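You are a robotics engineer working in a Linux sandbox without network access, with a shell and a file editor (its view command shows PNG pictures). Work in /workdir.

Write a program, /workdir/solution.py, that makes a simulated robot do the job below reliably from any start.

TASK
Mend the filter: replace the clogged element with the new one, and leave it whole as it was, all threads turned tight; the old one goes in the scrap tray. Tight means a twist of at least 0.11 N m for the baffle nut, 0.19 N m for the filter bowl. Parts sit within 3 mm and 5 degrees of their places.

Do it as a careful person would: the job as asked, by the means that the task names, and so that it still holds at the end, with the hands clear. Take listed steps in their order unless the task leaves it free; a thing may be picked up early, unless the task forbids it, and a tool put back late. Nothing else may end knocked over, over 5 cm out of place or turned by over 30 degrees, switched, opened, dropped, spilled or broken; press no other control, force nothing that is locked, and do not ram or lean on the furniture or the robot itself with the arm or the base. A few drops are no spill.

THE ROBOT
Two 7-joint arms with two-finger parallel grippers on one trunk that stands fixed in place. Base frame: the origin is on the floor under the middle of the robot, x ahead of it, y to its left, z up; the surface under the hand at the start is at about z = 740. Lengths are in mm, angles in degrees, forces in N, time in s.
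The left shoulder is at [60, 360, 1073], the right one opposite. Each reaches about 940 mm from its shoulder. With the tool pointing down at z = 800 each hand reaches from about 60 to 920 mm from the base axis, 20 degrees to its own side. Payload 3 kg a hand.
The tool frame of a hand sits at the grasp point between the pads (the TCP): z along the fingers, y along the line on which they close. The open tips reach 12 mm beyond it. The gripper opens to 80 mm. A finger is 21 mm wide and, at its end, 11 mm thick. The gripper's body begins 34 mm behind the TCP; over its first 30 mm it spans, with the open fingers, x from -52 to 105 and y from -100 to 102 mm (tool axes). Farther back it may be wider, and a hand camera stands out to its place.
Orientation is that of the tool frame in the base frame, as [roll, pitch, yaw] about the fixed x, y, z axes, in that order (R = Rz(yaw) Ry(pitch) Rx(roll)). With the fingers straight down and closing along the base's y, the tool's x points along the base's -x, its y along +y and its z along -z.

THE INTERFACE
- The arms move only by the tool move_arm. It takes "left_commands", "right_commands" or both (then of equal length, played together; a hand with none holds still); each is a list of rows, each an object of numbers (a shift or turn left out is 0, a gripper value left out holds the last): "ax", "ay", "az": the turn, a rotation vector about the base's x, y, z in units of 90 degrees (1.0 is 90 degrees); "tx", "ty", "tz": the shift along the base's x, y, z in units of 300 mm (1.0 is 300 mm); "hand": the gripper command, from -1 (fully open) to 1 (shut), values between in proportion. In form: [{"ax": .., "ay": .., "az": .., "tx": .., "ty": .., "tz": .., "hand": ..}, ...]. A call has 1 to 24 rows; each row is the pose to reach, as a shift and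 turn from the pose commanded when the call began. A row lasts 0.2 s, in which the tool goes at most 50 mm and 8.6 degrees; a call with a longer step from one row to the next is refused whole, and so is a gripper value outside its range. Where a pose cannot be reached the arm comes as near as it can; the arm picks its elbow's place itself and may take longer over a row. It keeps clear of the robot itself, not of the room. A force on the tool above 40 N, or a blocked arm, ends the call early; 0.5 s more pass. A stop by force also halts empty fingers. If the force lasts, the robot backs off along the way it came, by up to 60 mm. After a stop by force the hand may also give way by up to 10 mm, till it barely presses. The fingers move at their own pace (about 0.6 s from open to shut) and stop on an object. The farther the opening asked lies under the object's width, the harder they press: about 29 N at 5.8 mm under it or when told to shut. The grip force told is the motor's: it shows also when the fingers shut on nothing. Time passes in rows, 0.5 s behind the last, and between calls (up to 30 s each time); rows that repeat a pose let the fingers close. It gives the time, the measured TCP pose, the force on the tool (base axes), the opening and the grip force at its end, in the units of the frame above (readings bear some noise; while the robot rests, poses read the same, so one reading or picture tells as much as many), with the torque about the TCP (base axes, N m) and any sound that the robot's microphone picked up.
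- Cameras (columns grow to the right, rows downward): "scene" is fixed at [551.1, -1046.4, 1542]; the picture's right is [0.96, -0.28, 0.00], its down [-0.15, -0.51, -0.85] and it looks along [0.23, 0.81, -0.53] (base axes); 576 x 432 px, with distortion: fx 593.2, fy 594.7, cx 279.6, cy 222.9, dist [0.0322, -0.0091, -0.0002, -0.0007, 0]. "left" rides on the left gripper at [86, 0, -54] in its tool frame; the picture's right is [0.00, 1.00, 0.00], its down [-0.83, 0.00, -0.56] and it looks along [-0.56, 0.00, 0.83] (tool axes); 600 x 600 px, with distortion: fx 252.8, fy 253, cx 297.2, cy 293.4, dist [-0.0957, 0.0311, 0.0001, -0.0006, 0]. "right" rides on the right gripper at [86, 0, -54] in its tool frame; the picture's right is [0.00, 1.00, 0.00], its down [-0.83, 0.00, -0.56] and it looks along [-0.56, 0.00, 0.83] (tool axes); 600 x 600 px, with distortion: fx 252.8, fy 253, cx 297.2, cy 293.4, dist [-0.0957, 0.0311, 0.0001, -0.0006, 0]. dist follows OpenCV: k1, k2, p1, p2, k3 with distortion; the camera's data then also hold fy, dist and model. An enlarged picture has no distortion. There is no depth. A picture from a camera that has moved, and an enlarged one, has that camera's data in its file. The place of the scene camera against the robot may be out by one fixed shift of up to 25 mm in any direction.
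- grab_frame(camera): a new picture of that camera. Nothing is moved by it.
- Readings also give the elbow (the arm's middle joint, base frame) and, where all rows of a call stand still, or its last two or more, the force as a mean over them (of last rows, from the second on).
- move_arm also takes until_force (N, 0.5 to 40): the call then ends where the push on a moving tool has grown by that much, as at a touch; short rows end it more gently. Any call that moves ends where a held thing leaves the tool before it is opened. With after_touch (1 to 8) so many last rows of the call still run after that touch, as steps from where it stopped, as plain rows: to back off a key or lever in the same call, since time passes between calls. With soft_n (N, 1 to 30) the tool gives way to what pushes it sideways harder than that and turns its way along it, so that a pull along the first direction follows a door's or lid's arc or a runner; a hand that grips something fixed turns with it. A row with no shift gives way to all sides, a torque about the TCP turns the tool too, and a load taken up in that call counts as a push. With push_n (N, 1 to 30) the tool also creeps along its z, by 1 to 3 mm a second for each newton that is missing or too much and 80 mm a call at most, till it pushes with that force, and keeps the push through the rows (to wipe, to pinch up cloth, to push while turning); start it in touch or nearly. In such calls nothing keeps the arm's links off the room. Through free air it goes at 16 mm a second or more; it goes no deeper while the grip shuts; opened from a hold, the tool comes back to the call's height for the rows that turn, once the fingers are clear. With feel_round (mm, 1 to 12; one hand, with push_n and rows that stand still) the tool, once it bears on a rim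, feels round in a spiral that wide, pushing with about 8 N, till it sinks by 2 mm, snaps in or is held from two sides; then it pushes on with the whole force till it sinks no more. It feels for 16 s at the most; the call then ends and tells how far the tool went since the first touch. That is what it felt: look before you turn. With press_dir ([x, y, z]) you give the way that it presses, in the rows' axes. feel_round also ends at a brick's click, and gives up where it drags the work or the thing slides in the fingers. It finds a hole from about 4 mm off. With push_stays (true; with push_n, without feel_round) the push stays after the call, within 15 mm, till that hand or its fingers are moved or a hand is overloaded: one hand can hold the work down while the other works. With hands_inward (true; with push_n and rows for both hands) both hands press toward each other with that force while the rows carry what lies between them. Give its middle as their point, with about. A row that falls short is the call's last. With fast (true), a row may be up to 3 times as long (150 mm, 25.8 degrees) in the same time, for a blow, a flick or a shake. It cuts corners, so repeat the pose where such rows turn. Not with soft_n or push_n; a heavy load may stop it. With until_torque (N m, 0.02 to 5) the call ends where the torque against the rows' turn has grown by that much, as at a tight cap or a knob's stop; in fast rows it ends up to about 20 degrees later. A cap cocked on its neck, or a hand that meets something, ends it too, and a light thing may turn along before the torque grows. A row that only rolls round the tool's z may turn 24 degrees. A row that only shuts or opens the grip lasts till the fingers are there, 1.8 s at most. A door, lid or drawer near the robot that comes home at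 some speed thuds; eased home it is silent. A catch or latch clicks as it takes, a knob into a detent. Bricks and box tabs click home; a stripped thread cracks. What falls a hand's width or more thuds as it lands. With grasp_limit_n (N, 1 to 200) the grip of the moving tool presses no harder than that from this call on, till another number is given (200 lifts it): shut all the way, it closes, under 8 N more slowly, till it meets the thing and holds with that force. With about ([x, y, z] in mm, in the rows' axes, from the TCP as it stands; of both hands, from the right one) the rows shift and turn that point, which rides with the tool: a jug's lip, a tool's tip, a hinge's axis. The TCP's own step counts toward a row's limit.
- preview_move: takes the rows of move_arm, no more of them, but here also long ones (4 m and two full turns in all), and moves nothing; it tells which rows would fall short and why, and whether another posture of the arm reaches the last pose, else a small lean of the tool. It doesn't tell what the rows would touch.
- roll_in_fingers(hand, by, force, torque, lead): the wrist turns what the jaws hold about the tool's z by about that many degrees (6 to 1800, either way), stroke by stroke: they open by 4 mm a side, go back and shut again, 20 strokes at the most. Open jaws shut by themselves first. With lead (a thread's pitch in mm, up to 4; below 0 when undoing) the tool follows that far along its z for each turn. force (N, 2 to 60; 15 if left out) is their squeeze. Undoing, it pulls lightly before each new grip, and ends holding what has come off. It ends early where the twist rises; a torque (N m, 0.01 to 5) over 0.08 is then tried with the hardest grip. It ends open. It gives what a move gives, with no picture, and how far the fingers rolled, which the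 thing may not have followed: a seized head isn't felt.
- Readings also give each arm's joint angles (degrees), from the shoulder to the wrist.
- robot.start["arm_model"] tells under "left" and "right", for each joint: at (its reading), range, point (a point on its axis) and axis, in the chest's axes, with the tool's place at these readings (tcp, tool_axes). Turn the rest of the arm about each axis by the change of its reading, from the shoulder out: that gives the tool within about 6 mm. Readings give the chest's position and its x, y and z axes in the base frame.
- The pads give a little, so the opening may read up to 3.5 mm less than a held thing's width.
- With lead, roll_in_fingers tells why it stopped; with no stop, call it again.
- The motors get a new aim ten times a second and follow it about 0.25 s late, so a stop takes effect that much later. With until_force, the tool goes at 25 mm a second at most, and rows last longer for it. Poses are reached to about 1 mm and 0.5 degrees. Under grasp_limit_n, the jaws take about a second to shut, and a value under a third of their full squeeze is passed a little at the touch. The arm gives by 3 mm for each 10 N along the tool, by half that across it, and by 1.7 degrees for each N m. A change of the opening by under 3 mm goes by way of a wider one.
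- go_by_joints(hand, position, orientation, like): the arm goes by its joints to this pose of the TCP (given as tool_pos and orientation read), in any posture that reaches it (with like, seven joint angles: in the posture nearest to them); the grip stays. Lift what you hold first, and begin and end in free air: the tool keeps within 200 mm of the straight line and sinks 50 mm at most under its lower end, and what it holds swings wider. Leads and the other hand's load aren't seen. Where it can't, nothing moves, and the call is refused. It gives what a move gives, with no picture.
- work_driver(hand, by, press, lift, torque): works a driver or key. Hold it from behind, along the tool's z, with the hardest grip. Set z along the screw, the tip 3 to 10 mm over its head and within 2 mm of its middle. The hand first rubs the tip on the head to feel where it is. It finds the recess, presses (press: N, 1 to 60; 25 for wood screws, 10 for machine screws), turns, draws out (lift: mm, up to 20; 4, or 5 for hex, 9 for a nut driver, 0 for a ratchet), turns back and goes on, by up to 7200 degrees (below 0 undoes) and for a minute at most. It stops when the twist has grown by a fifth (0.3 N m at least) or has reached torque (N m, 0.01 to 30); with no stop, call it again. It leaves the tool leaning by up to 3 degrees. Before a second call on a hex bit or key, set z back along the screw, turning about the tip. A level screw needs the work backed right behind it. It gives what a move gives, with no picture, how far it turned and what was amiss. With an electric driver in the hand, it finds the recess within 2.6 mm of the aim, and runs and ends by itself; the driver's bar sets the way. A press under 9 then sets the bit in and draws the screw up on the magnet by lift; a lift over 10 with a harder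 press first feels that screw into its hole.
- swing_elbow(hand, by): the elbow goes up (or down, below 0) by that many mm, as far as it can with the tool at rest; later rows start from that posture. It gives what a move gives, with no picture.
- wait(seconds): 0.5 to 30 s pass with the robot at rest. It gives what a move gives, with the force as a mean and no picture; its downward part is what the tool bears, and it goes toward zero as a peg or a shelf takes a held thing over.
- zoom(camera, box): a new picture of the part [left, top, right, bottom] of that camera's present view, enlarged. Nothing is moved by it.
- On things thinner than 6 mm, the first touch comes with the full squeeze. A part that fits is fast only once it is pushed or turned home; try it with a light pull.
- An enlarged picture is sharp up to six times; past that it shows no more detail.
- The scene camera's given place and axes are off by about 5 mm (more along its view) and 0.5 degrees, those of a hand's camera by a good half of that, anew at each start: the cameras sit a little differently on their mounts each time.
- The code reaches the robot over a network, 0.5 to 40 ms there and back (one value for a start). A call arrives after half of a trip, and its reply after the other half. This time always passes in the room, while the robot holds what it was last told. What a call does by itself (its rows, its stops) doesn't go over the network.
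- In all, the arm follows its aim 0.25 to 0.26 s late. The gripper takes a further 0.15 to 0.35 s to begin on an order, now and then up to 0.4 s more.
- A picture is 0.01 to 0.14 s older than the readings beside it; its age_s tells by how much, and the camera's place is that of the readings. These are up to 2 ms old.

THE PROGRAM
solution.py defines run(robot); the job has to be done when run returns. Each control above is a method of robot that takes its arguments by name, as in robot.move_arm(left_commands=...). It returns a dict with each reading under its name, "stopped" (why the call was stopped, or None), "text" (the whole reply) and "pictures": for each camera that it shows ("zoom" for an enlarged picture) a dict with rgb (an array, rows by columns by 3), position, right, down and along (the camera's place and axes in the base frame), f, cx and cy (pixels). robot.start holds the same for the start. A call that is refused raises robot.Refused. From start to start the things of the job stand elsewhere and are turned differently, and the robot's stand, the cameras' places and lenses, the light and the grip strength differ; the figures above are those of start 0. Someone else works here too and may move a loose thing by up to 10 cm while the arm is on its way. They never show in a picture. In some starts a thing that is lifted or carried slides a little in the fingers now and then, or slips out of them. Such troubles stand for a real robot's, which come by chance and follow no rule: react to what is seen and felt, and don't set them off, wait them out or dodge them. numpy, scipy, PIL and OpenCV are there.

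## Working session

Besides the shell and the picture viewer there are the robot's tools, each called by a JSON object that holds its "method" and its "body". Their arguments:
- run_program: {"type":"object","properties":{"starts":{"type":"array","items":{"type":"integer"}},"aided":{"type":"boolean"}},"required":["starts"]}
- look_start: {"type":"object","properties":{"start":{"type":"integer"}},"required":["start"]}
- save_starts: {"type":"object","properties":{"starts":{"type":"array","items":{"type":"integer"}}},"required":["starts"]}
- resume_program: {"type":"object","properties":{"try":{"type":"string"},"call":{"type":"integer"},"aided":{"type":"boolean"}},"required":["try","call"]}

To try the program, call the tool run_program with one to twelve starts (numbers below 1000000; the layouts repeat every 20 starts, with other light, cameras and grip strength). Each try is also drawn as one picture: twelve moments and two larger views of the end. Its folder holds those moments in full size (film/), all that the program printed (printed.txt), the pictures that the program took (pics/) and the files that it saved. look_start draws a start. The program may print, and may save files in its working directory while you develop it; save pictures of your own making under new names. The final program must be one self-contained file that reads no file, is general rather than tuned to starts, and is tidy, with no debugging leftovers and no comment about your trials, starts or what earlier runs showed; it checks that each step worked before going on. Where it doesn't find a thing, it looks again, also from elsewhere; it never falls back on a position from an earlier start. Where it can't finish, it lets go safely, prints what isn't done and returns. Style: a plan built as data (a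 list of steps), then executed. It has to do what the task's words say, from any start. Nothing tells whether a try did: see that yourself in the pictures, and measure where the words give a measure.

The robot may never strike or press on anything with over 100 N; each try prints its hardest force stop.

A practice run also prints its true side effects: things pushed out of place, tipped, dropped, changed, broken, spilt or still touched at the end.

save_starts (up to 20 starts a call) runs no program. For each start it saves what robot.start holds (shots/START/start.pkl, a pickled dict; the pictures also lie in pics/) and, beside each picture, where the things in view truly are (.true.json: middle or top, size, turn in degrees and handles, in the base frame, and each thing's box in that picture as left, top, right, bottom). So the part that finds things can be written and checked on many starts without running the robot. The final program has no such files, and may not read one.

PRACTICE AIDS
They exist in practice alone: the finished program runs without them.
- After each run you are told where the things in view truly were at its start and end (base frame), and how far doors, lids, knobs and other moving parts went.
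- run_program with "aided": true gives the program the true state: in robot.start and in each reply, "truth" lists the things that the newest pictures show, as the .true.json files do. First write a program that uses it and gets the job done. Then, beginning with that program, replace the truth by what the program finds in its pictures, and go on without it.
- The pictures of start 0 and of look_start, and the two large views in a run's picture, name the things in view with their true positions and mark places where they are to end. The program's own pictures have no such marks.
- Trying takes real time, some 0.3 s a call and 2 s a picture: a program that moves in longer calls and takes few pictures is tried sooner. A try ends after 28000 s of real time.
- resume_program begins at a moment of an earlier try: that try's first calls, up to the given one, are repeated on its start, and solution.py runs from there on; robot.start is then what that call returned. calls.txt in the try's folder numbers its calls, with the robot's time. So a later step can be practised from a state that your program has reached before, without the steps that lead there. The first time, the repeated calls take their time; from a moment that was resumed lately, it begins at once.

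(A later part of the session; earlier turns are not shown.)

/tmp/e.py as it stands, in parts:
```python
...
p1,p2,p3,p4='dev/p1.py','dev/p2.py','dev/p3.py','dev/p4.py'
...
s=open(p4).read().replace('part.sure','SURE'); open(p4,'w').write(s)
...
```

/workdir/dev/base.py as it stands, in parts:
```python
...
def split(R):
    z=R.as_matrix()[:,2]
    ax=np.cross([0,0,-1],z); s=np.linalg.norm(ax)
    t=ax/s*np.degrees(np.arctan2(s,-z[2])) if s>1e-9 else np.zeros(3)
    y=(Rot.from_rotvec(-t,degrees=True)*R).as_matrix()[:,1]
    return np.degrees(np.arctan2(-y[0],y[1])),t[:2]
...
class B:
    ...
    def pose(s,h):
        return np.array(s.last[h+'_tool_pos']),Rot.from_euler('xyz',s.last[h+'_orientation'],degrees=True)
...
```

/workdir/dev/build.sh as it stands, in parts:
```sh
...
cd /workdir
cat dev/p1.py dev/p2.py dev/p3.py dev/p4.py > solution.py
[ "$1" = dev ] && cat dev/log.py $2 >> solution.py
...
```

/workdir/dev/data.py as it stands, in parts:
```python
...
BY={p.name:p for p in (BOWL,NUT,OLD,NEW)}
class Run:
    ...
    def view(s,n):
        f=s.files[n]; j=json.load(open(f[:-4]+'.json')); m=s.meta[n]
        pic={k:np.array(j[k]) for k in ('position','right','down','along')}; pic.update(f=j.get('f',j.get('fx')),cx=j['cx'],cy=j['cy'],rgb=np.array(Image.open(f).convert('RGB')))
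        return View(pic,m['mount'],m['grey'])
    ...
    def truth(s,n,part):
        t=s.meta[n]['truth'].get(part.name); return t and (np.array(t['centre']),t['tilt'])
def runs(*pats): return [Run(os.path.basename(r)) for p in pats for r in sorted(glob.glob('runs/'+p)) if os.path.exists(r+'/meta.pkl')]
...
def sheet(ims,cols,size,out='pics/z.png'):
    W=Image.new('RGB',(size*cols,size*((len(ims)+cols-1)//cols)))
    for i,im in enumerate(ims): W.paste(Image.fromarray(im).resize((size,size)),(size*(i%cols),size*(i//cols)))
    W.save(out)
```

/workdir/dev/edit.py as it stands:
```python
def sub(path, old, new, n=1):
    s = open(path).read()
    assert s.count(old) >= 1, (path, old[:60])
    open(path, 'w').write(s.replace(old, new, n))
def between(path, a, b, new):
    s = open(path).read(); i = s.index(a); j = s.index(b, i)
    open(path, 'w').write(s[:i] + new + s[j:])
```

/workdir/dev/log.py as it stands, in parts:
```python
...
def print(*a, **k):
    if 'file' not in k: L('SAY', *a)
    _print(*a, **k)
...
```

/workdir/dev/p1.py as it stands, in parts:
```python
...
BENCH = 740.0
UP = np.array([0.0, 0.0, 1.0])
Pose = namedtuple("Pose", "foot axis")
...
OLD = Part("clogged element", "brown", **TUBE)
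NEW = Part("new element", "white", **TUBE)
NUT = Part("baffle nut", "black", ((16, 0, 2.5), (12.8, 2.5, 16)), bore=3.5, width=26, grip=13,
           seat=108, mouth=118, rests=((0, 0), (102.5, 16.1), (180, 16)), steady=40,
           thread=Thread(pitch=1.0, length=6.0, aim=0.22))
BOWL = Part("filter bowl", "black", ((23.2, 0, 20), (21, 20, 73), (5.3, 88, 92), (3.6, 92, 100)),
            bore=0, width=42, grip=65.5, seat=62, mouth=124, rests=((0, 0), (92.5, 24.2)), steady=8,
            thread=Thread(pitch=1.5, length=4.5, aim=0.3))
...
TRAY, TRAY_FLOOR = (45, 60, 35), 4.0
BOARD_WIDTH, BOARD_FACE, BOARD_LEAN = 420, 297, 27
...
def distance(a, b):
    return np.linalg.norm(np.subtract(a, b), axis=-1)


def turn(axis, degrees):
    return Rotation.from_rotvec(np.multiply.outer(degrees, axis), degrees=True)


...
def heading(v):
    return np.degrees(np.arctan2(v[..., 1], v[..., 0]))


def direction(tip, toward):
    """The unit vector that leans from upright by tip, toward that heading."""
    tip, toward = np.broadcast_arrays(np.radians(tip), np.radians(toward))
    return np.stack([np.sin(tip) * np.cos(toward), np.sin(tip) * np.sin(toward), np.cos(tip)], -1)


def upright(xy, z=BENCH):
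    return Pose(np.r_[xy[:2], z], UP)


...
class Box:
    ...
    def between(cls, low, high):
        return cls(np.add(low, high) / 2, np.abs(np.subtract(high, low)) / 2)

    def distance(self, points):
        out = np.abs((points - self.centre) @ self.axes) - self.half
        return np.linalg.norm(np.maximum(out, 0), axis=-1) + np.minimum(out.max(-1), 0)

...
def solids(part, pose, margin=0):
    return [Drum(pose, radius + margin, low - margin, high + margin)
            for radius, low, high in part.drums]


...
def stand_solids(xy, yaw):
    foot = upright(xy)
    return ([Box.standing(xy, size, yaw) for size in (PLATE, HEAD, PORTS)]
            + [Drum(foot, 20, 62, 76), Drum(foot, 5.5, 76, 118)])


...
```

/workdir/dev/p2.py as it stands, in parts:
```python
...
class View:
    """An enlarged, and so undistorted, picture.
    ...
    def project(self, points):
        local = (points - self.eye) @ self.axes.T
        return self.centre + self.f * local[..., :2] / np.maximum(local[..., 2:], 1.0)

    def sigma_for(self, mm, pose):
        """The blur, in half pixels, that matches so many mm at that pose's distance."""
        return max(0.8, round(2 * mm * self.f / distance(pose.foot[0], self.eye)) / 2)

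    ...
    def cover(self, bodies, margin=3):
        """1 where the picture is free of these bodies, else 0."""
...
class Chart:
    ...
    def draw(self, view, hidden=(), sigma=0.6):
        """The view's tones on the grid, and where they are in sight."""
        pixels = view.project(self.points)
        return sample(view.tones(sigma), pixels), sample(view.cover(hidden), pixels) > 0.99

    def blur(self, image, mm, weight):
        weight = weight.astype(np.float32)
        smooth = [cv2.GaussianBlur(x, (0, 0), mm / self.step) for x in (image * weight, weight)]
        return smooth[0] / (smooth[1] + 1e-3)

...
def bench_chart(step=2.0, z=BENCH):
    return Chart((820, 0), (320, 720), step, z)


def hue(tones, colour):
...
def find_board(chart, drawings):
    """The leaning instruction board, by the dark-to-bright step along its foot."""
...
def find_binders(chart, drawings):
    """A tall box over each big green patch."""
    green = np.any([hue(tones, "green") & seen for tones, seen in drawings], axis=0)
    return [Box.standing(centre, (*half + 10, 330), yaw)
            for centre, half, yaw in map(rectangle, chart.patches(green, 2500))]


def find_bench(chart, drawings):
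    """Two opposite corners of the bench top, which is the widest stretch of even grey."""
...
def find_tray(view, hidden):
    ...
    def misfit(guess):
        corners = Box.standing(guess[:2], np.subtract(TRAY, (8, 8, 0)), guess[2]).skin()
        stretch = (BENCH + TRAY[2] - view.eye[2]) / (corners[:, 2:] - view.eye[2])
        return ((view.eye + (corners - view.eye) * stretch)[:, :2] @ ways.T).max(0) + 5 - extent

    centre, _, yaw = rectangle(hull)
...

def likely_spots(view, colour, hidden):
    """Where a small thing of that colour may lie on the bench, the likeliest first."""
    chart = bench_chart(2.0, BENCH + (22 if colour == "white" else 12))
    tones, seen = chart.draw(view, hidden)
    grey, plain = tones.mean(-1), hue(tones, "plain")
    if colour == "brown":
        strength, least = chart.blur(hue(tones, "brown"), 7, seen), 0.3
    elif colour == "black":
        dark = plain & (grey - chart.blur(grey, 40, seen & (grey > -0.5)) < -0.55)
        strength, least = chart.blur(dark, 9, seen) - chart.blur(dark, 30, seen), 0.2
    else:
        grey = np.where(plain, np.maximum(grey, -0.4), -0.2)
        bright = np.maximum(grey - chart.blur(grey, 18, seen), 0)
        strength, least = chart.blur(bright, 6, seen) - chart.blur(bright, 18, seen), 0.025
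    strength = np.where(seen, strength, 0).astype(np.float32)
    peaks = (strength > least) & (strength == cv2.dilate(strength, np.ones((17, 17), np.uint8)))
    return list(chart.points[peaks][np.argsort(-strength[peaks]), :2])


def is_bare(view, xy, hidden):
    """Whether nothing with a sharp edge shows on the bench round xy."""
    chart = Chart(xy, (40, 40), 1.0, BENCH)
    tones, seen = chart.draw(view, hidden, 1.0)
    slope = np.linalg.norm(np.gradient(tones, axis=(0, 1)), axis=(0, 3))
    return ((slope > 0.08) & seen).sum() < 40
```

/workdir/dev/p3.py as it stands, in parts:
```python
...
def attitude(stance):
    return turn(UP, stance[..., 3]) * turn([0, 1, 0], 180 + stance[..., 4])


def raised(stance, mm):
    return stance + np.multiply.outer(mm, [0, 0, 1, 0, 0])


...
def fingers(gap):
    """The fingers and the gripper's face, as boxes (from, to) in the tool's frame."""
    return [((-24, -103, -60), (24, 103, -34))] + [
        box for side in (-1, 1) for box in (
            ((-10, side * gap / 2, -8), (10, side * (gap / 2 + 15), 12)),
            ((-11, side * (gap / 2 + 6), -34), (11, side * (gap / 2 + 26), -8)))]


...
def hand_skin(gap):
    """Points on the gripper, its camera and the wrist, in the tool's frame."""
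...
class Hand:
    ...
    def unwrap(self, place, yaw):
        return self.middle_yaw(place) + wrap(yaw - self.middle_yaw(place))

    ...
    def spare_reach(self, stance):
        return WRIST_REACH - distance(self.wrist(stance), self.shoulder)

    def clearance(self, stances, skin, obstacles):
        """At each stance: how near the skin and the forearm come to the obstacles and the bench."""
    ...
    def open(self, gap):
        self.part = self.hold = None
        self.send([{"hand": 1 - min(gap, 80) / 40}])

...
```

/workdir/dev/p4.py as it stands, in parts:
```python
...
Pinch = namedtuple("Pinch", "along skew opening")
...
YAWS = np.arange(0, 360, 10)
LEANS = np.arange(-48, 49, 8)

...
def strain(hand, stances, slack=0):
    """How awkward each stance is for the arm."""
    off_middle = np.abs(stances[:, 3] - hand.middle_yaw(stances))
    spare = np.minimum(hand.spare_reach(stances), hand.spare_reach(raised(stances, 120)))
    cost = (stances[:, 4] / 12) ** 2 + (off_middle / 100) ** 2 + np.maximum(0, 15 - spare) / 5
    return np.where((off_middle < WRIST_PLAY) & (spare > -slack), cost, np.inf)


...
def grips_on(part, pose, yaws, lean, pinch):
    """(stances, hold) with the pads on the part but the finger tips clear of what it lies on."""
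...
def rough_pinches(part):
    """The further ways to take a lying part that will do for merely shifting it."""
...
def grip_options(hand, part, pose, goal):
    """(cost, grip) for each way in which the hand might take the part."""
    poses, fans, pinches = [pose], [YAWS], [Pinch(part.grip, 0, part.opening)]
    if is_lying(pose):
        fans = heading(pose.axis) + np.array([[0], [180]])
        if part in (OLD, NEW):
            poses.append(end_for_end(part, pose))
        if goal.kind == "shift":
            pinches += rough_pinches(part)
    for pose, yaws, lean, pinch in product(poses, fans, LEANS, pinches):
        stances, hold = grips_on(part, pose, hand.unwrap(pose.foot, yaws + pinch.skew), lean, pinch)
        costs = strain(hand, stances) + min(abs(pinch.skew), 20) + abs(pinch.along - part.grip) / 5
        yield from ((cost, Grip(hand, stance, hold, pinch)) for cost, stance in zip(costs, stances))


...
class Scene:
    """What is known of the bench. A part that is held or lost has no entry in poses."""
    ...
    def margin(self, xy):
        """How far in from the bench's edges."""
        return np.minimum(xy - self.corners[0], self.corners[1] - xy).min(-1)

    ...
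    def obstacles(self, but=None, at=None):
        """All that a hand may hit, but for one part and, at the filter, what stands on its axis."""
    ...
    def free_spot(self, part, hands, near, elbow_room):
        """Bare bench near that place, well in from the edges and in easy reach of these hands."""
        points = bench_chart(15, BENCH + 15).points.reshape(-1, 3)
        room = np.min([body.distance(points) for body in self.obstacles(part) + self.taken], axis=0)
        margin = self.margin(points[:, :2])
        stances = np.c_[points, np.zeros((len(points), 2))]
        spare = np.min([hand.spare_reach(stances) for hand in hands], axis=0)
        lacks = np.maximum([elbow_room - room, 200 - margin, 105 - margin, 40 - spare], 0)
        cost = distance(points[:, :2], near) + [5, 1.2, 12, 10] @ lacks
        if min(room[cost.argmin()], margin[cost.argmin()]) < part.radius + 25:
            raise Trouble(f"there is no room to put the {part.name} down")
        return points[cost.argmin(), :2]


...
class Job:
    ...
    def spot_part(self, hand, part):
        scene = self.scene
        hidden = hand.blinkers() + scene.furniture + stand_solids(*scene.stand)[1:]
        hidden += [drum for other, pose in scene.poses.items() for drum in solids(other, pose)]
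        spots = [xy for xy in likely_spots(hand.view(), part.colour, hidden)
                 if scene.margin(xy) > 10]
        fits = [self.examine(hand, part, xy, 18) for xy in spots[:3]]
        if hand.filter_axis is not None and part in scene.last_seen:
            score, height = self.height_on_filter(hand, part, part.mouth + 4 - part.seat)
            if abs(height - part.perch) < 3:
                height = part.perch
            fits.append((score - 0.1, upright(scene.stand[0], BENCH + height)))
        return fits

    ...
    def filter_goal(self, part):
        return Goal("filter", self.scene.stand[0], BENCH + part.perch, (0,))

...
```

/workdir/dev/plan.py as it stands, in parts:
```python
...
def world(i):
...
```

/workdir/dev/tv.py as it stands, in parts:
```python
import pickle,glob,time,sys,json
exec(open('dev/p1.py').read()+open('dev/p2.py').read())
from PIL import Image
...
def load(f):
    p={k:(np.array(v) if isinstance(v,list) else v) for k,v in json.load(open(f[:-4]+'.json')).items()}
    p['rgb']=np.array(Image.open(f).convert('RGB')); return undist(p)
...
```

View /workdir/runs/026_start267/film.png

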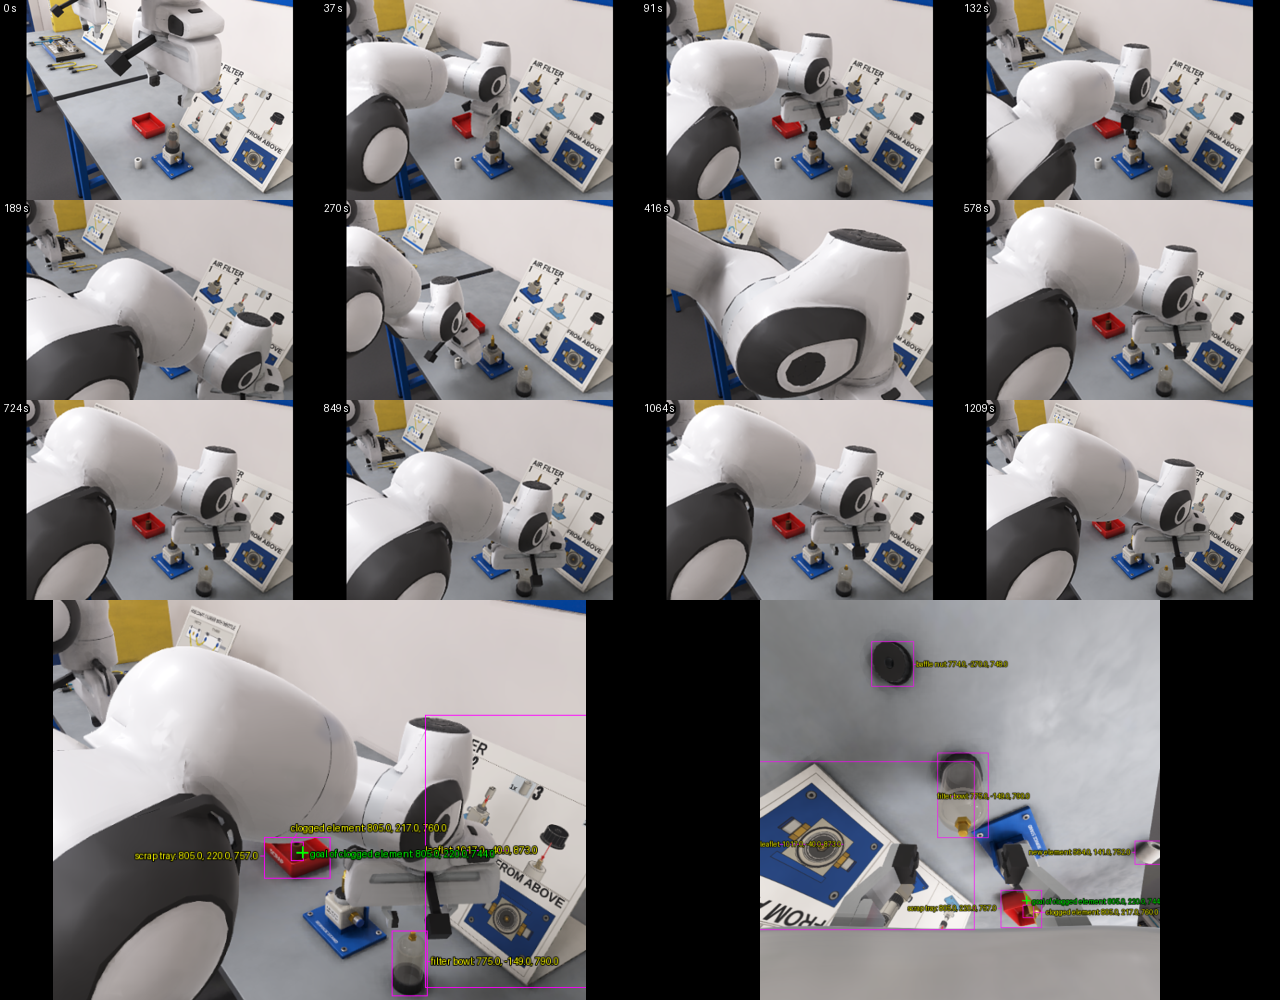

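```bash
cd /workdir; cat > /tmp/a.py <<'EOF'
exec(open('/workdir/dev/data.py').read())
r=Run('026_start267'); ims=[]
whole=[n for n in r.files if 150<n<206 and abs(r.view(n).f-r.view(154).f)<20]
print(whole)
for n in whole[:8]:
    v=r.view(n); im=v.picture['rgb'].copy(); q=v.project(np.array([564,141,752.])); cv2.circle(im,(int(q[0]),int(q[1])),40,(255,0,0),2); ims.append(im); print(n,v.eye,im.shape)
sheet(ims,4,380)
EOF
python3 /tmp/a.py
```

```text
[154, 159, 166, 173, 180, 186, 193, 200]
154 [709.2 -80.6 977.3] (600, 600, 3)
159 [ 434.9  400.4 1073.2] (600, 600, 3)
166 [ 558.8    2.2 1043.2] (600, 600, 3)
173 [ 722.4 -217.  1044.2] (600, 600, 3)
180 [ 723.3  221.9 1043.1] (600, 600, 3)
186 [ 847.7    7.4 1043. ] (600, 600, 3)
193 [ 536.5 -275.1 1045.7] (600, 600, 3)
200 [ 538.   284.4 1043.7] (600, 600, 3)
```

View /workdir/pics/z.png

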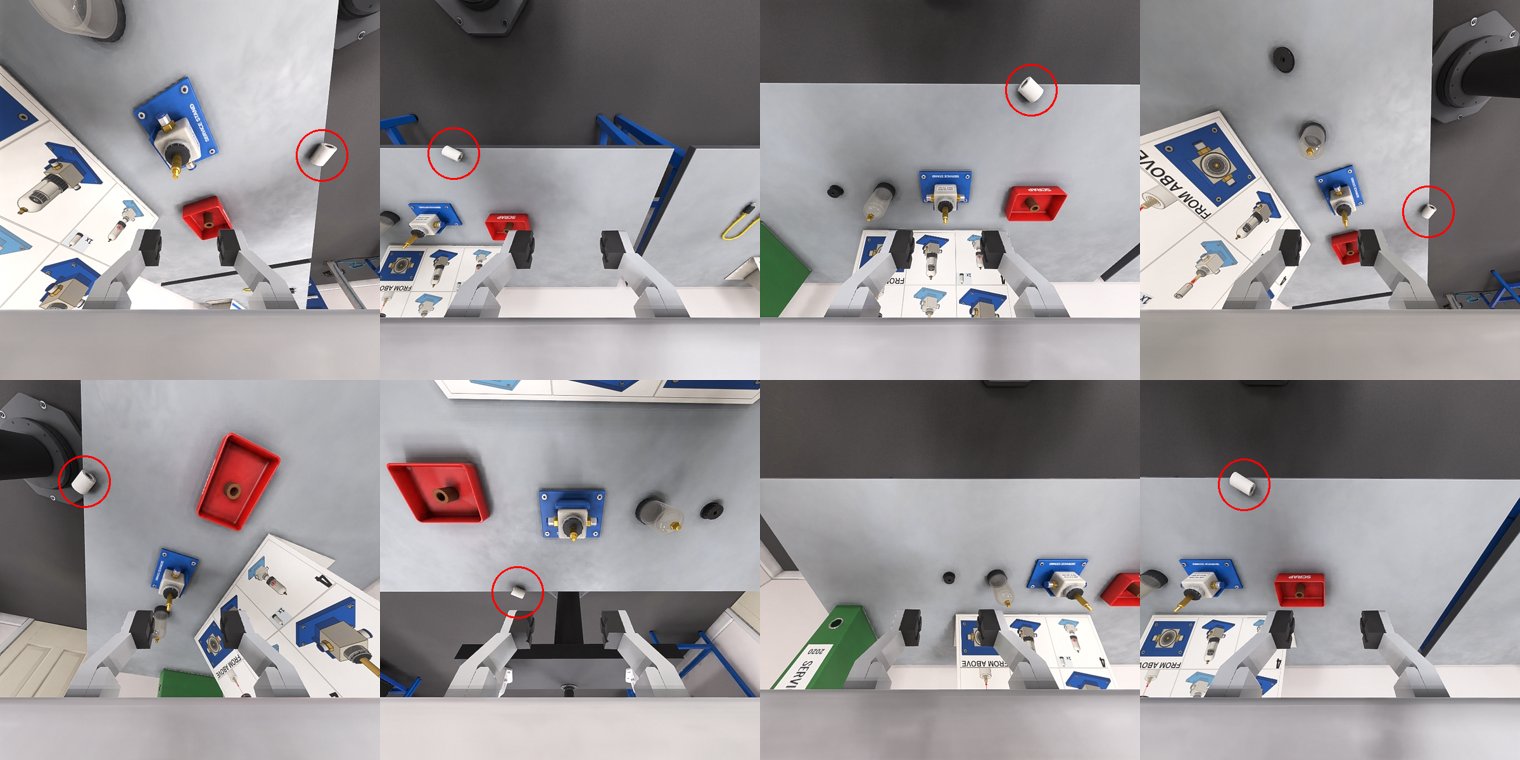

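```bash
cd /workdir; for r in runs/0[12]*_start{1,21,201,221,241,261}; do [ -f $r/log.txt ] || continue; echo $r; grep -h "survey \|examine new" $r/log.txt | sed 's/array//g; s/np.float64//g; s/  */ /g' | head -2 | cut -c1-230; awk '/STEP put the new/{p=1} p&&/choose_grip/{print; exit}' $r/log.txt | sed 's/  */ /g'; done
cat > /tmp/a.py <<'EOF'
exec(open('/workdir/dev/plan.py').read().split("if __name__")[0])
j,c=world(1); s=j.scene
print([(b.centre,heading(b.axes[:,0])) for b in s.furniture])
rot=turn(UP,4)*turn([0,1,0],BOARD_LEAN); s.furniture=[Box([1005.9,-293.4,858.7],[30,225,148.5],rot)]
s.poses[BOWL]=upright(np.array([774.3,-404.5])); s.poses[NUT]=upright(np.array([775.9,-525])); s.poses[OLD]=upright(np.array([805,-30]),744)
for xy in ([850.7,-288.8],[847,-281],[855,-281],[847,-275]):
    s.poses[NEW]=upright(np.array(xy)); pose=s.poses[NEW]; ob=s.obstacles(NEW,pose.foot); goal=j.filter_goal(NEW); R=[]
    for h in j.hands:
        for cost,g in grip_options(h,NEW,pose,goal):
            if cost<np.inf:
                near,low=h.clearance(raised(g.stance,np.array([0,20,50,100])),hand_skin(g.pinch.opening),ob); R.append((round(near.min(),1),round(low.min(),1),round(cost,1),h.name,g.stance[3:]))
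    R.sort(key=lambda r:-r[0]); print(xy,R[:6])
EOF
python3 /tmp/a.py
```

```text
runs/010_start1
runs/012_start1
 4.7 examine new element pic 9 0.23 at [1047.6 350.4 751.5] tip 90 err [200.6 631.4 -4.5] truetilt 0 cpu 0.7
 4.7 examine new element pic 10 0.22 at [930.3 357.1 751.5] tip 90 err [ 83.3 638.1 -4.5] truetilt 0 cpu 0.7
runs/015_start1
 5.3 examine new element pic 9 0.23 at [1048.6 357. 751.5] tip 90 err [201.6 638. -4.5] truetilt 0 cpu 0.7
 5.3 examine new element pic 10 0.22 at [989.1 357.1 751.5] tip 90 err [142.1 638.1 -4.5] truetilt 0 cpu 0.6
 229.2 choose_grip right [ 849.3 -284.7 764. 10. -8. ] slant -8 skew 0 -> filter [ 765.5 -250. ] cpu 1.7
runs/016_start1
 4.5 examine new element pic 9 0.22 at [1012.5 356.8 751.5] tip 90 err [165.5 637.8 -4.5] truetilt 0 cpu 0.7
 4.5 examine new element pic 10 0.22 at [1040.7 356.7 751.5] tip 90 err [193.7 637.7 -4.5] truetilt 0 cpu 0.7
runs/017_start201
 4.1 examine new element pic 9 0.00 at [765.5 -72.9 751.5] tip 90 err [-81.5 208.1 -4.5] truetilt 0 cpu 0.8
 4.1 examine new element pic 10 0.31 at [ 878.5 -244.2 751.5] tip 90 err [31.5 36.8 -4.5] truetilt 0 cpu 0.8
 226.6 choose_grip right [ 850.7 -280.2 764. 20. -8. ] slant -8 skew 0 -> filter [ 765.4 -250.7] cpu 1.1
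runs/021_start221
 3.9 examine new element pic 9 0.22 at [940.6 371.2 751.5] tip 90 err [ 93.6 652.2 -4.5] truetilt 0 cpu 0.5
 3.9 examine new element pic 10 0.22 at [1112.1 371. 751.5] tip 90 err [265.1 652. -4.5] truetilt 0 cpu 0.7
 230.0 choose_grip right [ 847.3 -281.6 764. 10. 0. ] slant -0 skew 0 -> filter [ 764.8 -249.2] cpu 3.0
runs/022_start241
 4.5 examine new element pic 9 0.39 at [ 919.5 -482.4 751.5] tip 90 err [ 72.5 -201.4 -4.5] truetilt 0 cpu 1.1
 4.5 examine new element pic 10 0.39 at [1021.9 -539.4 751.5] tip 90 err [ 174.9 -258.4 -4.5] truetilt 0 cpu 0.7
 228.1 choose_grip right [ 852.9 -297.2 764. 0. -8. ] slant -8 (20.5, 0, 43) -> filter [ 765.4 -250.6] cpu 1.9
runs/023_start241
 3.7 examine new element pic 9 0.40 at [ 919.2 -481.9 751.5] tip 90 err [ 72.2 -200.9 -4.5] truetilt 0 cpu 1.1
 3.7 examine new element pic 10 0.24 at [1152.7 356.6 751.5] tip 90 err [305.7 637.6 -4.5] truetilt 0 cpu 1.0
 278.4 choose_grip right [ 852.8 -297.1 764. 0. -8. ] slant -8 (20.5, 0, 43) -> filter [ 765.6 -250.7] cpu 1.9
runs/026_start261
 4.3 examine new element pic 9 0.22 at [944.2 355.6 751.5] tip 90 err [ 97.2 636.6 -4.5] truetilt 0 cpu 0.7
 4.3 examine new element pic 10 0.22 at [1039.2 356. 751.5] tip 90 err [192.2 637. -4.5] truetilt 0 cpu 0.8
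[(array([1004., -305.,  859.]), np.float64(2.0))]
[850.7, -288.8] [(np.float64(-1.5), np.float64(10.7), np.float64(0.6), 'right', array([10., -8.])), (np.float64(-1.5), np.float64(10.7), np.float64(2.4), 'right', array([190.,   8.])), (np.float64(-1.8), np.float64(10.7), np.float64(1.3), 'right', array([140.,   8.])), (np.float64(-1.8), np.float64(10.7), np.float64(1.4), 'right', array([150.,   8.])), (np.float64(-1.8), np.float64(10.7), np.float64(1.7), 'right', array([160.,   8.])), (np.float64(-1.8), np.float64(10.7), np.float64(1.9), 'right', array([170.,   8.]))]
[847, -281] [(np.float64(4.2), np.float64(12.0), np.float64(2.9), 'right', array([10.,  0.])), (np.float64(-0.7), np.float64(12.0), np.float64(3.7), 'right', array([150.,   0.])), (np.float64(-1.4), np.float64(12.0), np.float64(3.5), 'right', array([140.,   0.])), (np.float64(-1.7), np.float64(10.7), np.float64(0.6), 'right', array([10., -8.])), (np.float64(-1.7), np.float64(10.7), np.float64(2.4), 'right', array([190.,   8.])), (np.float64(-1.8), np.float64(10.7), np.float64(1.2), 'right', array([140.,   8.]))]
[855, -281] [(np.float64(1.6), np.float64(10.7), np.float64(0.6), 'right', array([10., -8.])), (np.float64(-0.5), np.float64(10.7), np.float64(1.6), 'right', array([160.,   8.])), (np.float64(-1.7), np.float64(10.7), np.float64(0.5), 'right', array([20., -8.])), (np.float64(-1.8), np.float64(10.7), np.float64(1.5), 'right', array([150.,   8.])), (np.float64(-2.6), np.float64(9.6), np.float64(3.7), 'right', array([190.,  16.])), (np.float64(-3.0), np.float64(10.7), np.float64(2.7), 'right', array([200.,   8.]))]
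[847, -275] [(np.float64(3.6), np.float64(12.0), np.float64(3.0), 'right', array([10.,  0.])), (np.float64(-1.1), np.float64(12.0), np.float64(3.8), 'right', array([150.,   0.])), (np.float64(-1.7), np.float64(10.7), np.float64(0.6), 'right', array([10., -8.])), (np.float64(-1.7), np.float64(12.0), np.float64(3.6), 'right', array([140.,   0.])), (np.float64(-1.7), np.float64(12.0), np.float64(3.6), 'right', array([-40.,   0.])), (np.float64(-1.8), np.float64(10.7), np.float64(1.2), 'right', array([140.,   8.]))]
```

```bash
cd /workdir; cat > /tmp/a.py <<'EOF'
exec(open('/workdir/dev/plan.py').read().split("if __name__")[0])
np.set_printoptions(precision=1)
j,c=world(1); s=j.scene
rot=turn(UP,4)*turn([0,1,0],BOARD_LEAN); s.furniture=[Box([1005.9,-293.4,858.7],[30,225,148.5],rot)]
s.poses[BOWL]=upright(np.array([774.3,-404.5])); s.poses[NUT]=upright(np.array([775.9,-525])); s.poses[OLD]=upright(np.array([805,-30]),744)
h=j.hands[1]
for xy in ([850.7,-288.8],[847,-281]):
    s.poses[NEW]=upright(np.array(xy)); pose=s.poses[NEW]; ob=s.obstacles(NEW,pose.foot)
    for yaw,lean in [(10,-12),(10,-8),(10,-4),(10,0),(5,-4),(15,-4),(0,-4),(20,-4),(-5,-4),(150,4),(190,4),(170,4)]:
        st,hold=grips_on(NEW,pose,[yaw],lean,Pinch(NEW.grip,0,NEW.opening)); st=st[0]
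        way=raised(st,np.array([0,20,50,100])); sk=hand_skin(NEW.opening)
        pts=way[:,None,:3]+sk@attitude(way).as_matrix().transpose(0,2,1)
        D=[(b.distance(pts).min(),i,sk[b.distance(pts).min(0).argmin()]) for i,b in enumerate(ob)]; D.sort(key=lambda d:d[0])
        print(xy,yaw,lean,'spare %.0f'%h.spare_reach(st),[(round(float(d[0]),1),d[1],d[2]) for d in D[:3]])
print([(i,type(b).__name__,b.centre) for i,b in enumerate(ob)])
EOF
python3 /tmp/a.py | sed 's/array//g; s/  */ /g'; python3 -c "
import json,glob
for f in glob.glob('shots/1/**/*.true.json',recursive=True):
    d=json.load(open(f)); d=d['things'] if isinstance(d,dict) else d
    for t in d:
        if 'leaf' in t['name']: print(t)
"
```

```text
[850.7, -288.8] 10 -12 spare 36 [(-4.1, 2, ([ 37.6, 65.1, -42.1])), (-0.7, 4, ([ 47.6, 55. , -53.5])), (-0.6, 3, ([ 84. , 5.3, -48. ]))]
[850.7, -288.8] 10 -8 spare 24 [(-1.5, 2, ([ 37.6, 65.1, -42.1])), (2.6, 4, ([ 47.6, 55. , -53.5])), (5.8, 3, ([ 84. , 5.3, -48. ]))]
[850.7, -288.8] 10 -4 spare 12 [(1.9, 2, ([ 37.6, 65.1, -42.1])), (6.2, 4, ([ 47.6, 55. , -53.5])), (11.5, 5, ([ 55., 55., -81.]))]
[850.7, -288.8] 10 0 spare -1 [(6.0, 2, ([ 37.6, 65.1, -42.1])), (10.2, 4, ([ 47.6, 55. , -53.5])), (17.2, 5, ([ 55., 55., -81.]))]
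[850.7, -288.8] 5 -4 spare 12 [(6.0, 2, ([ 70.5, 16. , -48. ])), (10.6, 4, ([ 84., 16., -48.])), (11.6, 3, ([ 97.5, -5.3, -48. ]))]
[850.7, -288.8] 15 -4 spare 12 [(-0.2, 2, ([ 32. , 75.5, -34. ])), (1.8, 4, ([ 47.6, 55. , -53.5])), (7.4, 5, ([ 55., 55., -81.]))]
[850.7, -288.8] 0 -4 spare 12 [(2.1, 2, ([111., 16., -48.])), (2.9, 4, ([ 84., 16., -48.])), (11.8, 3, ([ 97.5, -5.3, -48. ]))]
[850.7, -288.8] 20 -4 spare 12 [(-5.6, 2, ([ 32. , 75.5, -34. ])), (-1.8, 4, ([ 46. , 67.3, -53.5])), (3.6, 5, ([ 53.1, 69.2, -81. ]))]
[850.7, -288.8] -5 -4 spare 12 [(-4.0, 4, ([ 84., 16., -48.])), (2.1, 2, ([111. , 5.3, -48. ])), (9.7, 5, ([ 84., 16., -72.]))]
[850.7, -288.8] 150 4 spare 10 [(2.2, 2, ([-53., 17., -44.])), (2.8, 0, ([111., -16., -48.])), (14.4, 11, ([ -6.4, 103. , -34. ]))]
[850.7, -288.8] 190 4 spare 12 [(-6.5, 0, ([111., 16., -48.])), (1.9, 2, ([-37.6, -65.1, -42.1])), (6.2, 4, ([-47.6, -55. , -53.5]))]
[850.7, -288.8] 170 4 spare 12 [(-6.2, 0, ([111., -16., -48.])), (2.2, 2, ([-53. , -5.7, -44. ])), (10.2, 11, ([-32., 103., -47.]))]
[847, -281] 10 -12 spare 39 [(-5.0, 2, ([ 38.9, 55. , -42.1])), (-1.4, 4, ([ 46. , 42.7, -53.5])), (-0.6, 3, ([ 84. , 5.3, -48. ]))]
[847, -281] 10 -8 spare 27 [(-1.7, 2, ([ 38.9, 55. , -42.1])), (2.0, 4, ([ 46. , 42.7, -53.5])), (5.8, 3, ([ 84. , -5.3, -48. ]))]
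[847, -281] 10 -4 spare 15 [(1.3, 2, ([ 38.9, 55. , -42.1])), (5.6, 4, ([ 46. , 42.7, -53.5])), (11.5, 5, ([ 53.1, 40.8, -81. ]))]
[847, -281] 10 0 spare 2 [(4.2, 2, ([ 37.6, 65.1, -42.1])), (9.2, 4, ([ 70.5, 16. , -48. ])), (17.1, 5, ([ 53.1, 40.8, -81. ]))]
[847, -281] 5 -4 spare 15 [(2.2, 2, ([111., 16., -48.])), (2.6, 4, ([ 70.5, 16. , -48. ])), (12.0, 3, ([ 84. , -5.3, -48. ]))]
[847, -281] 15 -4 spare 15 [(-0.4, 2, ([ 32. , 61.8, -34. ])), (0.1, 4, ([ 47.6, 55. , -53.5])), (5.6, 5, ([ 55., 55., -81.]))]
[847, -281] 0 -4 spare 15 [(-4.0, 4, ([ 84., 16., -48.])), (2.1, 2, ([111. , 5.3, -48. ])), (10.4, 5, ([ 84., 16., -48.]))]
[847, -281] 20 -4 spare 14 [(-4.6, 2, ([ 32. , 61.8, -34. ])), (-2.0, 4, ([ 47.6, 55. , -53.5])), (0.6, 5, ([ 55., 55., -81.]))]
[847, -281] -5 -4 spare 15 [(-5.0, 4, ([ 70.5, 16. , -48. ])), (2.1, 2, ([111. , 5.3, -48. ])), (2.8, 5, ([ 84., 16., -48.]))]
[847, -281] 150 4 spare 12 [(2.2, 2, ([-53. , 5.7, -44. ])), (5.6, 0, ([111., -16., -48.])), (9.6, 4, ([-53. , 17. , -56.7]))]
[847, -281] 190 4 spare 15 [(-3.7, 0, ([111., 16., -48.])), (1.3, 2, ([-38.9, -55. , -42.1])), (5.6, 4, ([-46. , -42.7, -53.5]))]
[847, -281] 170 4 spare 14 [(-3.4, 0, ([111., -16., -48.])), (2.2, 2, ([-53., -17., -44.])), (9.1, 4, ([-53. , -17. , -56.7]))]
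[(0, 'Box', ([1005.9, -293.4, 858.7])), (1, 'Box', ([ 765., -250., 744.])), (2, 'Box', ([ 765., -250., 771.])), (3, 'Box', ([ 765., -250., 767.])), (4, 'Drum', ([ 765., -250., 809.])), (5, 'Drum', ([ 765., -250., 837.])), (6, 'Box', ([763. , -30. , 757.5])), (7, 'Box', ([847. , -30. , 757.5])), (8, 'Box', ([805. , -87. , 757.5])), (9, 'Box', ([805. , 27. , 757.5])), (10, 'Drum', ([ 774.3, -404.5, 750. ])), (11, 'Drum', ([ 774.3, -404.5, 786.5])), (12, 'Drum', ([ 774.3, -404.5, 830. ])), (13, 'Drum', ([ 774.3, -404.5, 836. ])), (14, 'Drum', ([ 775.9, -525. , 741.2])), (15, 'Drum', ([ 775.9, -525. , 749.2])), (16, 'Drum', ([805., -30., 760.]))]
```

```bash
cd /workdir; nproc; cat > dev/cover.py <<'EOF'
exec(open('/workdir/dev/plan.py').read().split("if __name__")[0])
np.set_printoptions(precision=1)
import sys
def bestnear(j,part,pose,yaws,leans,along):
    ob=[b for b in j.scene.obstacles(part,pose.foot)]; top=-99
    for h in j.hands:
        for lean in sorted(leans,key=abs):
            st,hold=grips_on(part,pose,h.unwrap(pose.foot,yaws),lean,Pinch(along,0,part.opening))
            st=st[strain(h,st)<np.inf]
            if not len(st): continue
            sk=hand_skin(part.opening); near,low=h.clearance(st,sk,ob); ok=(low>2)&(near>top)
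            st=st[ok]; near=near[ok]
            if not len(st): continue
            for mm in (20,50,100): near=np.minimum(near,h.clearance(raised(st,mm),sk,ob)[0])
            top=max(top,near.max())
            if top>8: return top
    return top
def one(i):
    j,c=world(i); s=j.scene; rng=np.random.default_rng(i); home=s.poses[NEW].foot[:2].copy(); out=[]
    s.poses.pop(BOWL); s.poses.pop(NUT); s.poses.pop(OLD)
    for k in range(25):
        xy=home+direction(90,rng.uniform(0,360))[:2]*rng.uniform(30,100)*(k>0)
        pose=upright(xy)
        if min(b.distance(pose.foot+[0,0,z]) for b in s.obstacles(NEW) for z in (4,28))<14: continue
        s.poses[NEW]=pose
        a=bestnear(j,NEW,pose,YAWS,LEANS,20.5)
        b=a if a>8 else bestnear(j,NEW,pose,YAWS,LEANS,28)
        d=b if b>8 else bestnear(j,NEW,pose,np.arange(0,360,5),np.arange(-48,49,4),28)
        out.append((i,k,*(xy-c),a,b,d))
    return out
if __name__=='__main__':
    from multiprocessing import Pool
    with Pool() as P: R=np.array(sum(P.map(one,range(20),1),[]))
    print(len(R),[(R[:,k]<=3).mean().round(3) for k in (4,5,6)]); print(R[R[:,1]==0][:,[0,2,3,4,5,6]][R[R[:,1]==0][:,4]<8]); print(R[R[:,5]<=3])
EOF
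time python3 dev/cover.py
```

```text
2
456 [np.float64(0.024), np.float64(0.009), np.float64(0.004)]
[[  1.   82.  -31.    4.2   7.6   9.1]]
[[   9.    18.    70.2  -39.5   -1.8    2.     4.6]
 [  12.    12.   116.9 -106.4    1.3    2.3    7. ]
 [  17.     6.    79.3  -32.9  -15.2   -9.1   -9.1]
 [  17.    21.    60.8  -18.4  -11.3   -6.8   -6.8]]
real	1m50.035s
user	3m16.706s
sys	0m1.328s
```

```bash
cd /workdir; cat >> dev/data.py <<'EOF'
def blinkers(m):
    R=Rotation.from_rotvec(m['rot']); own=[Box(m['point']+R.apply(b.centre),b.half+2,R) for b in (Box.between(*x) for x in fingers(m['gap']))]
    if m['part']: h=Pose(*m['hold']); own+=solids(BY[m['part']],Pose(m['point']+R.apply(h.foot),R.apply(h.axis)),4)
    return own
def scene_of(r):
    ch=bench_chart(); V=[]
    for n in sorted(r.files)[:2]:
        v=r.view(n); own=blinkers(r.meta[n]); t,se=ch.draw(v,own); V.append((View(v.picture,np.zeros(6),np.median(t[se],axis=0)),own))
    D=lambda hid:[ch.draw(v,own+hid) for v,own in V]
    s=Scene(); s.furniture=find_board(ch,D([])); b=D(s.furniture); s.furniture+=find_binders(ch,b); s.corners=find_bench(ch,b)
    st=[l for l in r.lines if 'measure_stand' in l][0]; c=np.array([float(x) for x in re.findall(r'\[(.*?)\]',st)[1].split()])
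    s.stand=(c,0); s.tray=(c+[40,220],0); return s
EOF
cat > /tmp/a.py <<'EOF'
exec(open('/workdir/dev/data.py').read())
class Rb: pass
r=Run('026_start261'); s=scene_of(r); print(s.corners,[(b.centre,b.half) for b in s.furniture])
rb=Rb(); rb.start=pickle.load(open('shots/1/start.pkl','rb')); j=Job(rb); j.scene=s
s.poses[BOWL]=upright(np.array([774.3,-404.5])); s.poses[NUT]=upright(np.array([775.9,-525])); s.poses[OLD]=upright(np.array([805,-30]),744); s.poses[NEW]=upright(np.array([850.7,-288.8]))
for hands in (j.hands,j.hands[:1],j.hands[1:]):
  for near in ([850,-289],[765,-250]):
    for room in (90,135):
        try: print([h.name for h in hands],near,room,s.free_spot(NEW,hands,np.array(near),room))
        except Trouble as e: print([h.name for h in hands],near,room,e)
for r in runs('026_*'): s=scene_of(r); print(r.run,s.stand[0],s.corners)
EOF
python3 /tmp/a.py | sed 's/array//g; s/  */ /g'
```

```text
(([ 566., -720.]), ([1140., 390.])) [(([1005.9, -293.4, 858.7]), ([ 30. , 225. , 148.5]))]
['left', 'right'] [850, -289] 90 [670. -75.]
['left', 'right'] [850, -289] 135 [670. -75.]
['left', 'right'] [765, -250] 90 [670. -75.]
['left', 'right'] [765, -250] 135 [670. -75.]
['left'] [850, -289] 90 [670. -75.]
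['left'] [850, -289] 135 [775. 165.]
['left'] [765, -250] 90 [670. -75.]
['left'] [765, -250] 135 [775. 165.]
['right'] [850, -289] 90 there is no room to put the new element down
['right'] [850, -289] 135 [ 670. -615.]
['right'] [765, -250] 90 [ 670. -105.]
['right'] [765, -250] 135 [ 670. -105.]
026_start260 [ 764.5 -100.5] (([ 562., -720.]), ([1140., 532.]))
026_start261 [ 765. -249.6] (([ 566., -720.]), ([1140., 390.]))
026_start262 [765. 0.7] (([ 560., -644.]), ([1140., 638.]))
026_start263 [ 765.2 -149.3] (([ 568., -720.]), ([1140., 484.]))
026_start264 [765. 48.8] (([ 560., -586.]), ([1140., 694.]))
026_start265 [ 765.9 -100.1] (([ 564., -720.]), ([1140., 546.]))
026_start266 [765.7 1. ] (([ 564., -636.]), ([1140., 642.]))
026_start267 [765.2 -0.6] (([ 562., -640.]), ([1140., 638.]))
026_start268 [765.4 -0.6] (([ 562., -640.]), ([1140., 642.]))
026_start269 [ 765.5 -150.5] (([ 562., -720.]), ([1140., 486.]))
026_start270 [764.3 -50.5] (([ 558., -694.]), ([1140., 584.]))
026_start271 [765.6 -50.1] (([ 562., -696.]), ([1140., 596.]))
```

```bash
cd /workdir; cat > /tmp/ed.py <<'EOF'
exec(open('dev/edit.py').read())
B,D='dev/p2.py','dev/p4.py'
sub(D,"""        if min(room[cost.argmin()], margin[cost.argmin()]) < part.radius + 25:
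            raise""","""        cost[np.minimum(room, margin) < part.radius + 25] = np.inf
        if cost.min() == np.inf:
            raise""")
sub(D,"LEANS = np.arange(-48, 49, 8)","LEANS = np.r_[-48:-16:8, -16:16:4, 16:49:8]")
sub(D,"""            pinches += rough_pinches(part)
    for pose""","""            pinches += rough_pinches(part)
    elif part in (OLD, NEW):
        # A pinch at the very top is less sure, but lifts the gripper over what stands close by.
        pinches.append(Pinch(part.height - 4, 0, part.opening))
    for pose""")
sub(D,"""        costs = strain(hand, stances) + min(abs(pinch.skew), 20) + abs(pinch.along - part.grip) / 5
""","""        off_grip = max(pinch.along - part.grip, (part.grip - pinch.along) / 5)
        costs = strain(hand, stances) + min(abs(pinch.skew), 20) + off_grip
""")
between(B,"def likely_spots(","def is_bare(",'''def likely_spots(view, colour, hidden, margin):
    """Where a small thing of that colour may lie on the bench, the likeliest first.

    margin(xy) tells how far in from the bench's edges a place is.
    """
    chart = bench_chart(2.0, BENCH + (22 if colour == "white" else 12))
    tones, seen = chart.draw(view, hidden)
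    on_bench = seen & (margin(view.cast(chart.points, BENCH)) > 0)
    grey, plain = tones.mean(-1), hue(tones, "plain")
    if colour == "brown":
        strength, least = chart.blur(hue(tones, "brown"), 7, seen), 0.3
    elif colour == "black":
        dark = plain & (grey - chart.blur(grey, 40, on_bench & (grey > -0.5)) < -0.55)
        strength, least = chart.blur(dark, 9, on_bench) - chart.blur(dark, 30, on_bench), 0.2
    else:
        grey = np.where(plain, np.maximum(grey, -0.4), -0.2)
        bright = np.maximum(grey - chart.blur(grey, 18, on_bench), 0)
        strength, least = chart.blur(bright, 6, seen) - chart.blur(bright, 18, seen), 0.025
    strength = np.where(seen & (margin(chart.points[..., :2]) > -10), strength, 0).astype(np.float32)
    peaks = (strength > least) & (strength == cv2.dilate(strength, np.ones((17, 17), np.uint8)))
    return list(chart.points[peaks][np.argsort(-strength[peaks]), :2])


''')
sub(B,"""    def sigma_for(self""",'''    def cast(self, points, z):
        """The places (x, y) at that height which the camera sees in line with the points."""
        rays = points - self.eye
        return self.eye[:2] + rays[..., :2] * (z - self.eye[2]) / rays[..., 2:]

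    def sigma_for(self''')
sub(B,"""        stretch = (BENCH + TRAY[2] - view.eye[2]) / (corners[:, 2:] - view.eye[2])
        return ((view.eye + (corners - view.eye) * stretch)[:, :2] @ ways.T).max(0) + 5 - extent
""","""        return (view.cast(corners, BENCH + TRAY[2]) @ ways.T).max(0) + 5 - extent
""")
sub(D,"""        spots = [xy for xy in likely_spots(hand.view(), part.colour, hidden)
                 if scene.margin(xy) > 10]
""","""        spots = likely_spots(hand.view(), part.colour, hidden, scene.margin)
""")
EOF
python3 /tmp/ed.py
cat > dev/spots.py <<'EOF'
exec(open('/workdir/dev/data.py').read())
src=open('dev_old_4/p2.py').read(); exec(src[src.index('def likely_spots('):src.index('def is_bare(')].replace('likely_spots','old_spots'))
def one(name):
    r=Run(name); s=scene_of(r); out=[]; f0=r.view(sorted(r.files)[0]).f; k=0
    for n in sorted(r.files)[2:]:
        j=json.load(open(r.files[n][:-4]+'.json'))
        if abs(j.get('f',j.get('fx'))-f0)>10: continue
        k+=1
        if k>14: break
        v=r.view(n); m=r.meta[n]
        for part in (BOWL,NUT,OLD,NEW):
            t=r.truth(n,part)
            if not t or t[0][2]>795 or t[0][2]<700 or m['part']==part.name: continue
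            c=t[0]; hid=blinkers(m)+s.furniture+stand_solids(*s.stand)[1:]
            for o in (BOWL,NUT,OLD,NEW):
                u=r.truth(n,o)
                if o is not part and u: hid+=solids(o,upright(u[0],u[0][2]-o.height/2)) if u[1]<20 else [Box(u[0],[o.height/2]*2+[o.radius])]
            q=v.project(c)
            if (q<15).any() or (q>585).any() or not v.cover(hid)[int(q[1]),int(q[0])] or distance(v.eye,c)>600: continue
            tol=55 if part is BOWL and t[1]>45 else 22
            rank=lambda S:next((i for i,xy in enumerate(S) if distance(xy,c[:2])<tol),9)
            out.append((name,n,part.name,rank([xy for xy in old_spots(v,part.colour,hid) if s.margin(xy)>10]),rank(likely_spots(v,part.colour,hid,s.margin)),c))
    return out
if __name__=='__main__':
    from multiprocessing import Pool
    names=[r.run for r in runs(*sys.argv[1:])]
    with Pool() as P: R=sum(P.map(one,names,1),[])
    for p in BY:
        T=np.array([r[3:5] for r in R if r[2]==p]); print(p,len(T),'first',(T==0).mean(0).round(3).tolist(),'top3',(T<3).mean(0).round(3).tolist())
    for r in R:
        if (r[3]<3)!=(r[4]<3) and (r[4]>=3 or '267' in r[0]): print(*r)
EOF
time python3 dev/spots.py '026_*' '024_*'
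```

```text
filter bowl 51 first [0.51, 0.51] top3 [0.608, 0.627]
baffle nut 61 first [0.984, 0.984] top3 [1.0, 1.0]
clogged element 15 first [0.733, 0.733] top3 [0.733, 0.733]
new element 149 first [0.752, 0.859] top3 [0.893, 0.94]
026_start264 141 new element 2 6 [ 856. -179.  756.]
026_start267 154 new element 9 0 [564. 141. 752.]
026_start267 159 new element 9 0 [564. 141. 752.]
026_start267 166 new element 9 0 [564. 141. 752.]
026_start267 173 new element 9 0 [564. 141. 752.]
real	1m51.249s
user	3m13.041s
sys	0m13.688s
```

```bash
cd /workdir; cat > /tmp/a.py <<'EOF'
exec(open('/workdir/dev/spots.py').read().split("if __name__")[0])
from multiprocessing import Pool
names=[r.run for r in runs('026_*')]
with Pool() as P: R=sum(P.map(one,names,1),[])
M=[r for r in R if r[4]>=3 and r[2]!='clogged element']; ims=[]
for name,n,p,a,b,c in M[:15]:
    r=Run(name); v=r.view(n); im=v.picture['rgb'].copy(); q=v.project(c); cv2.circle(im,(int(q[0]),int(q[1])),45,(255,0,0),2); cv2.putText(im,f'{name[-3:]} {n} {p[:5]} {b}',(5,590),0,1,(255,0,0),2); ims.append(im)
sheet(ims,5,310)
EOF
python3 /tmp/a.py
```

```text
(no output)
```

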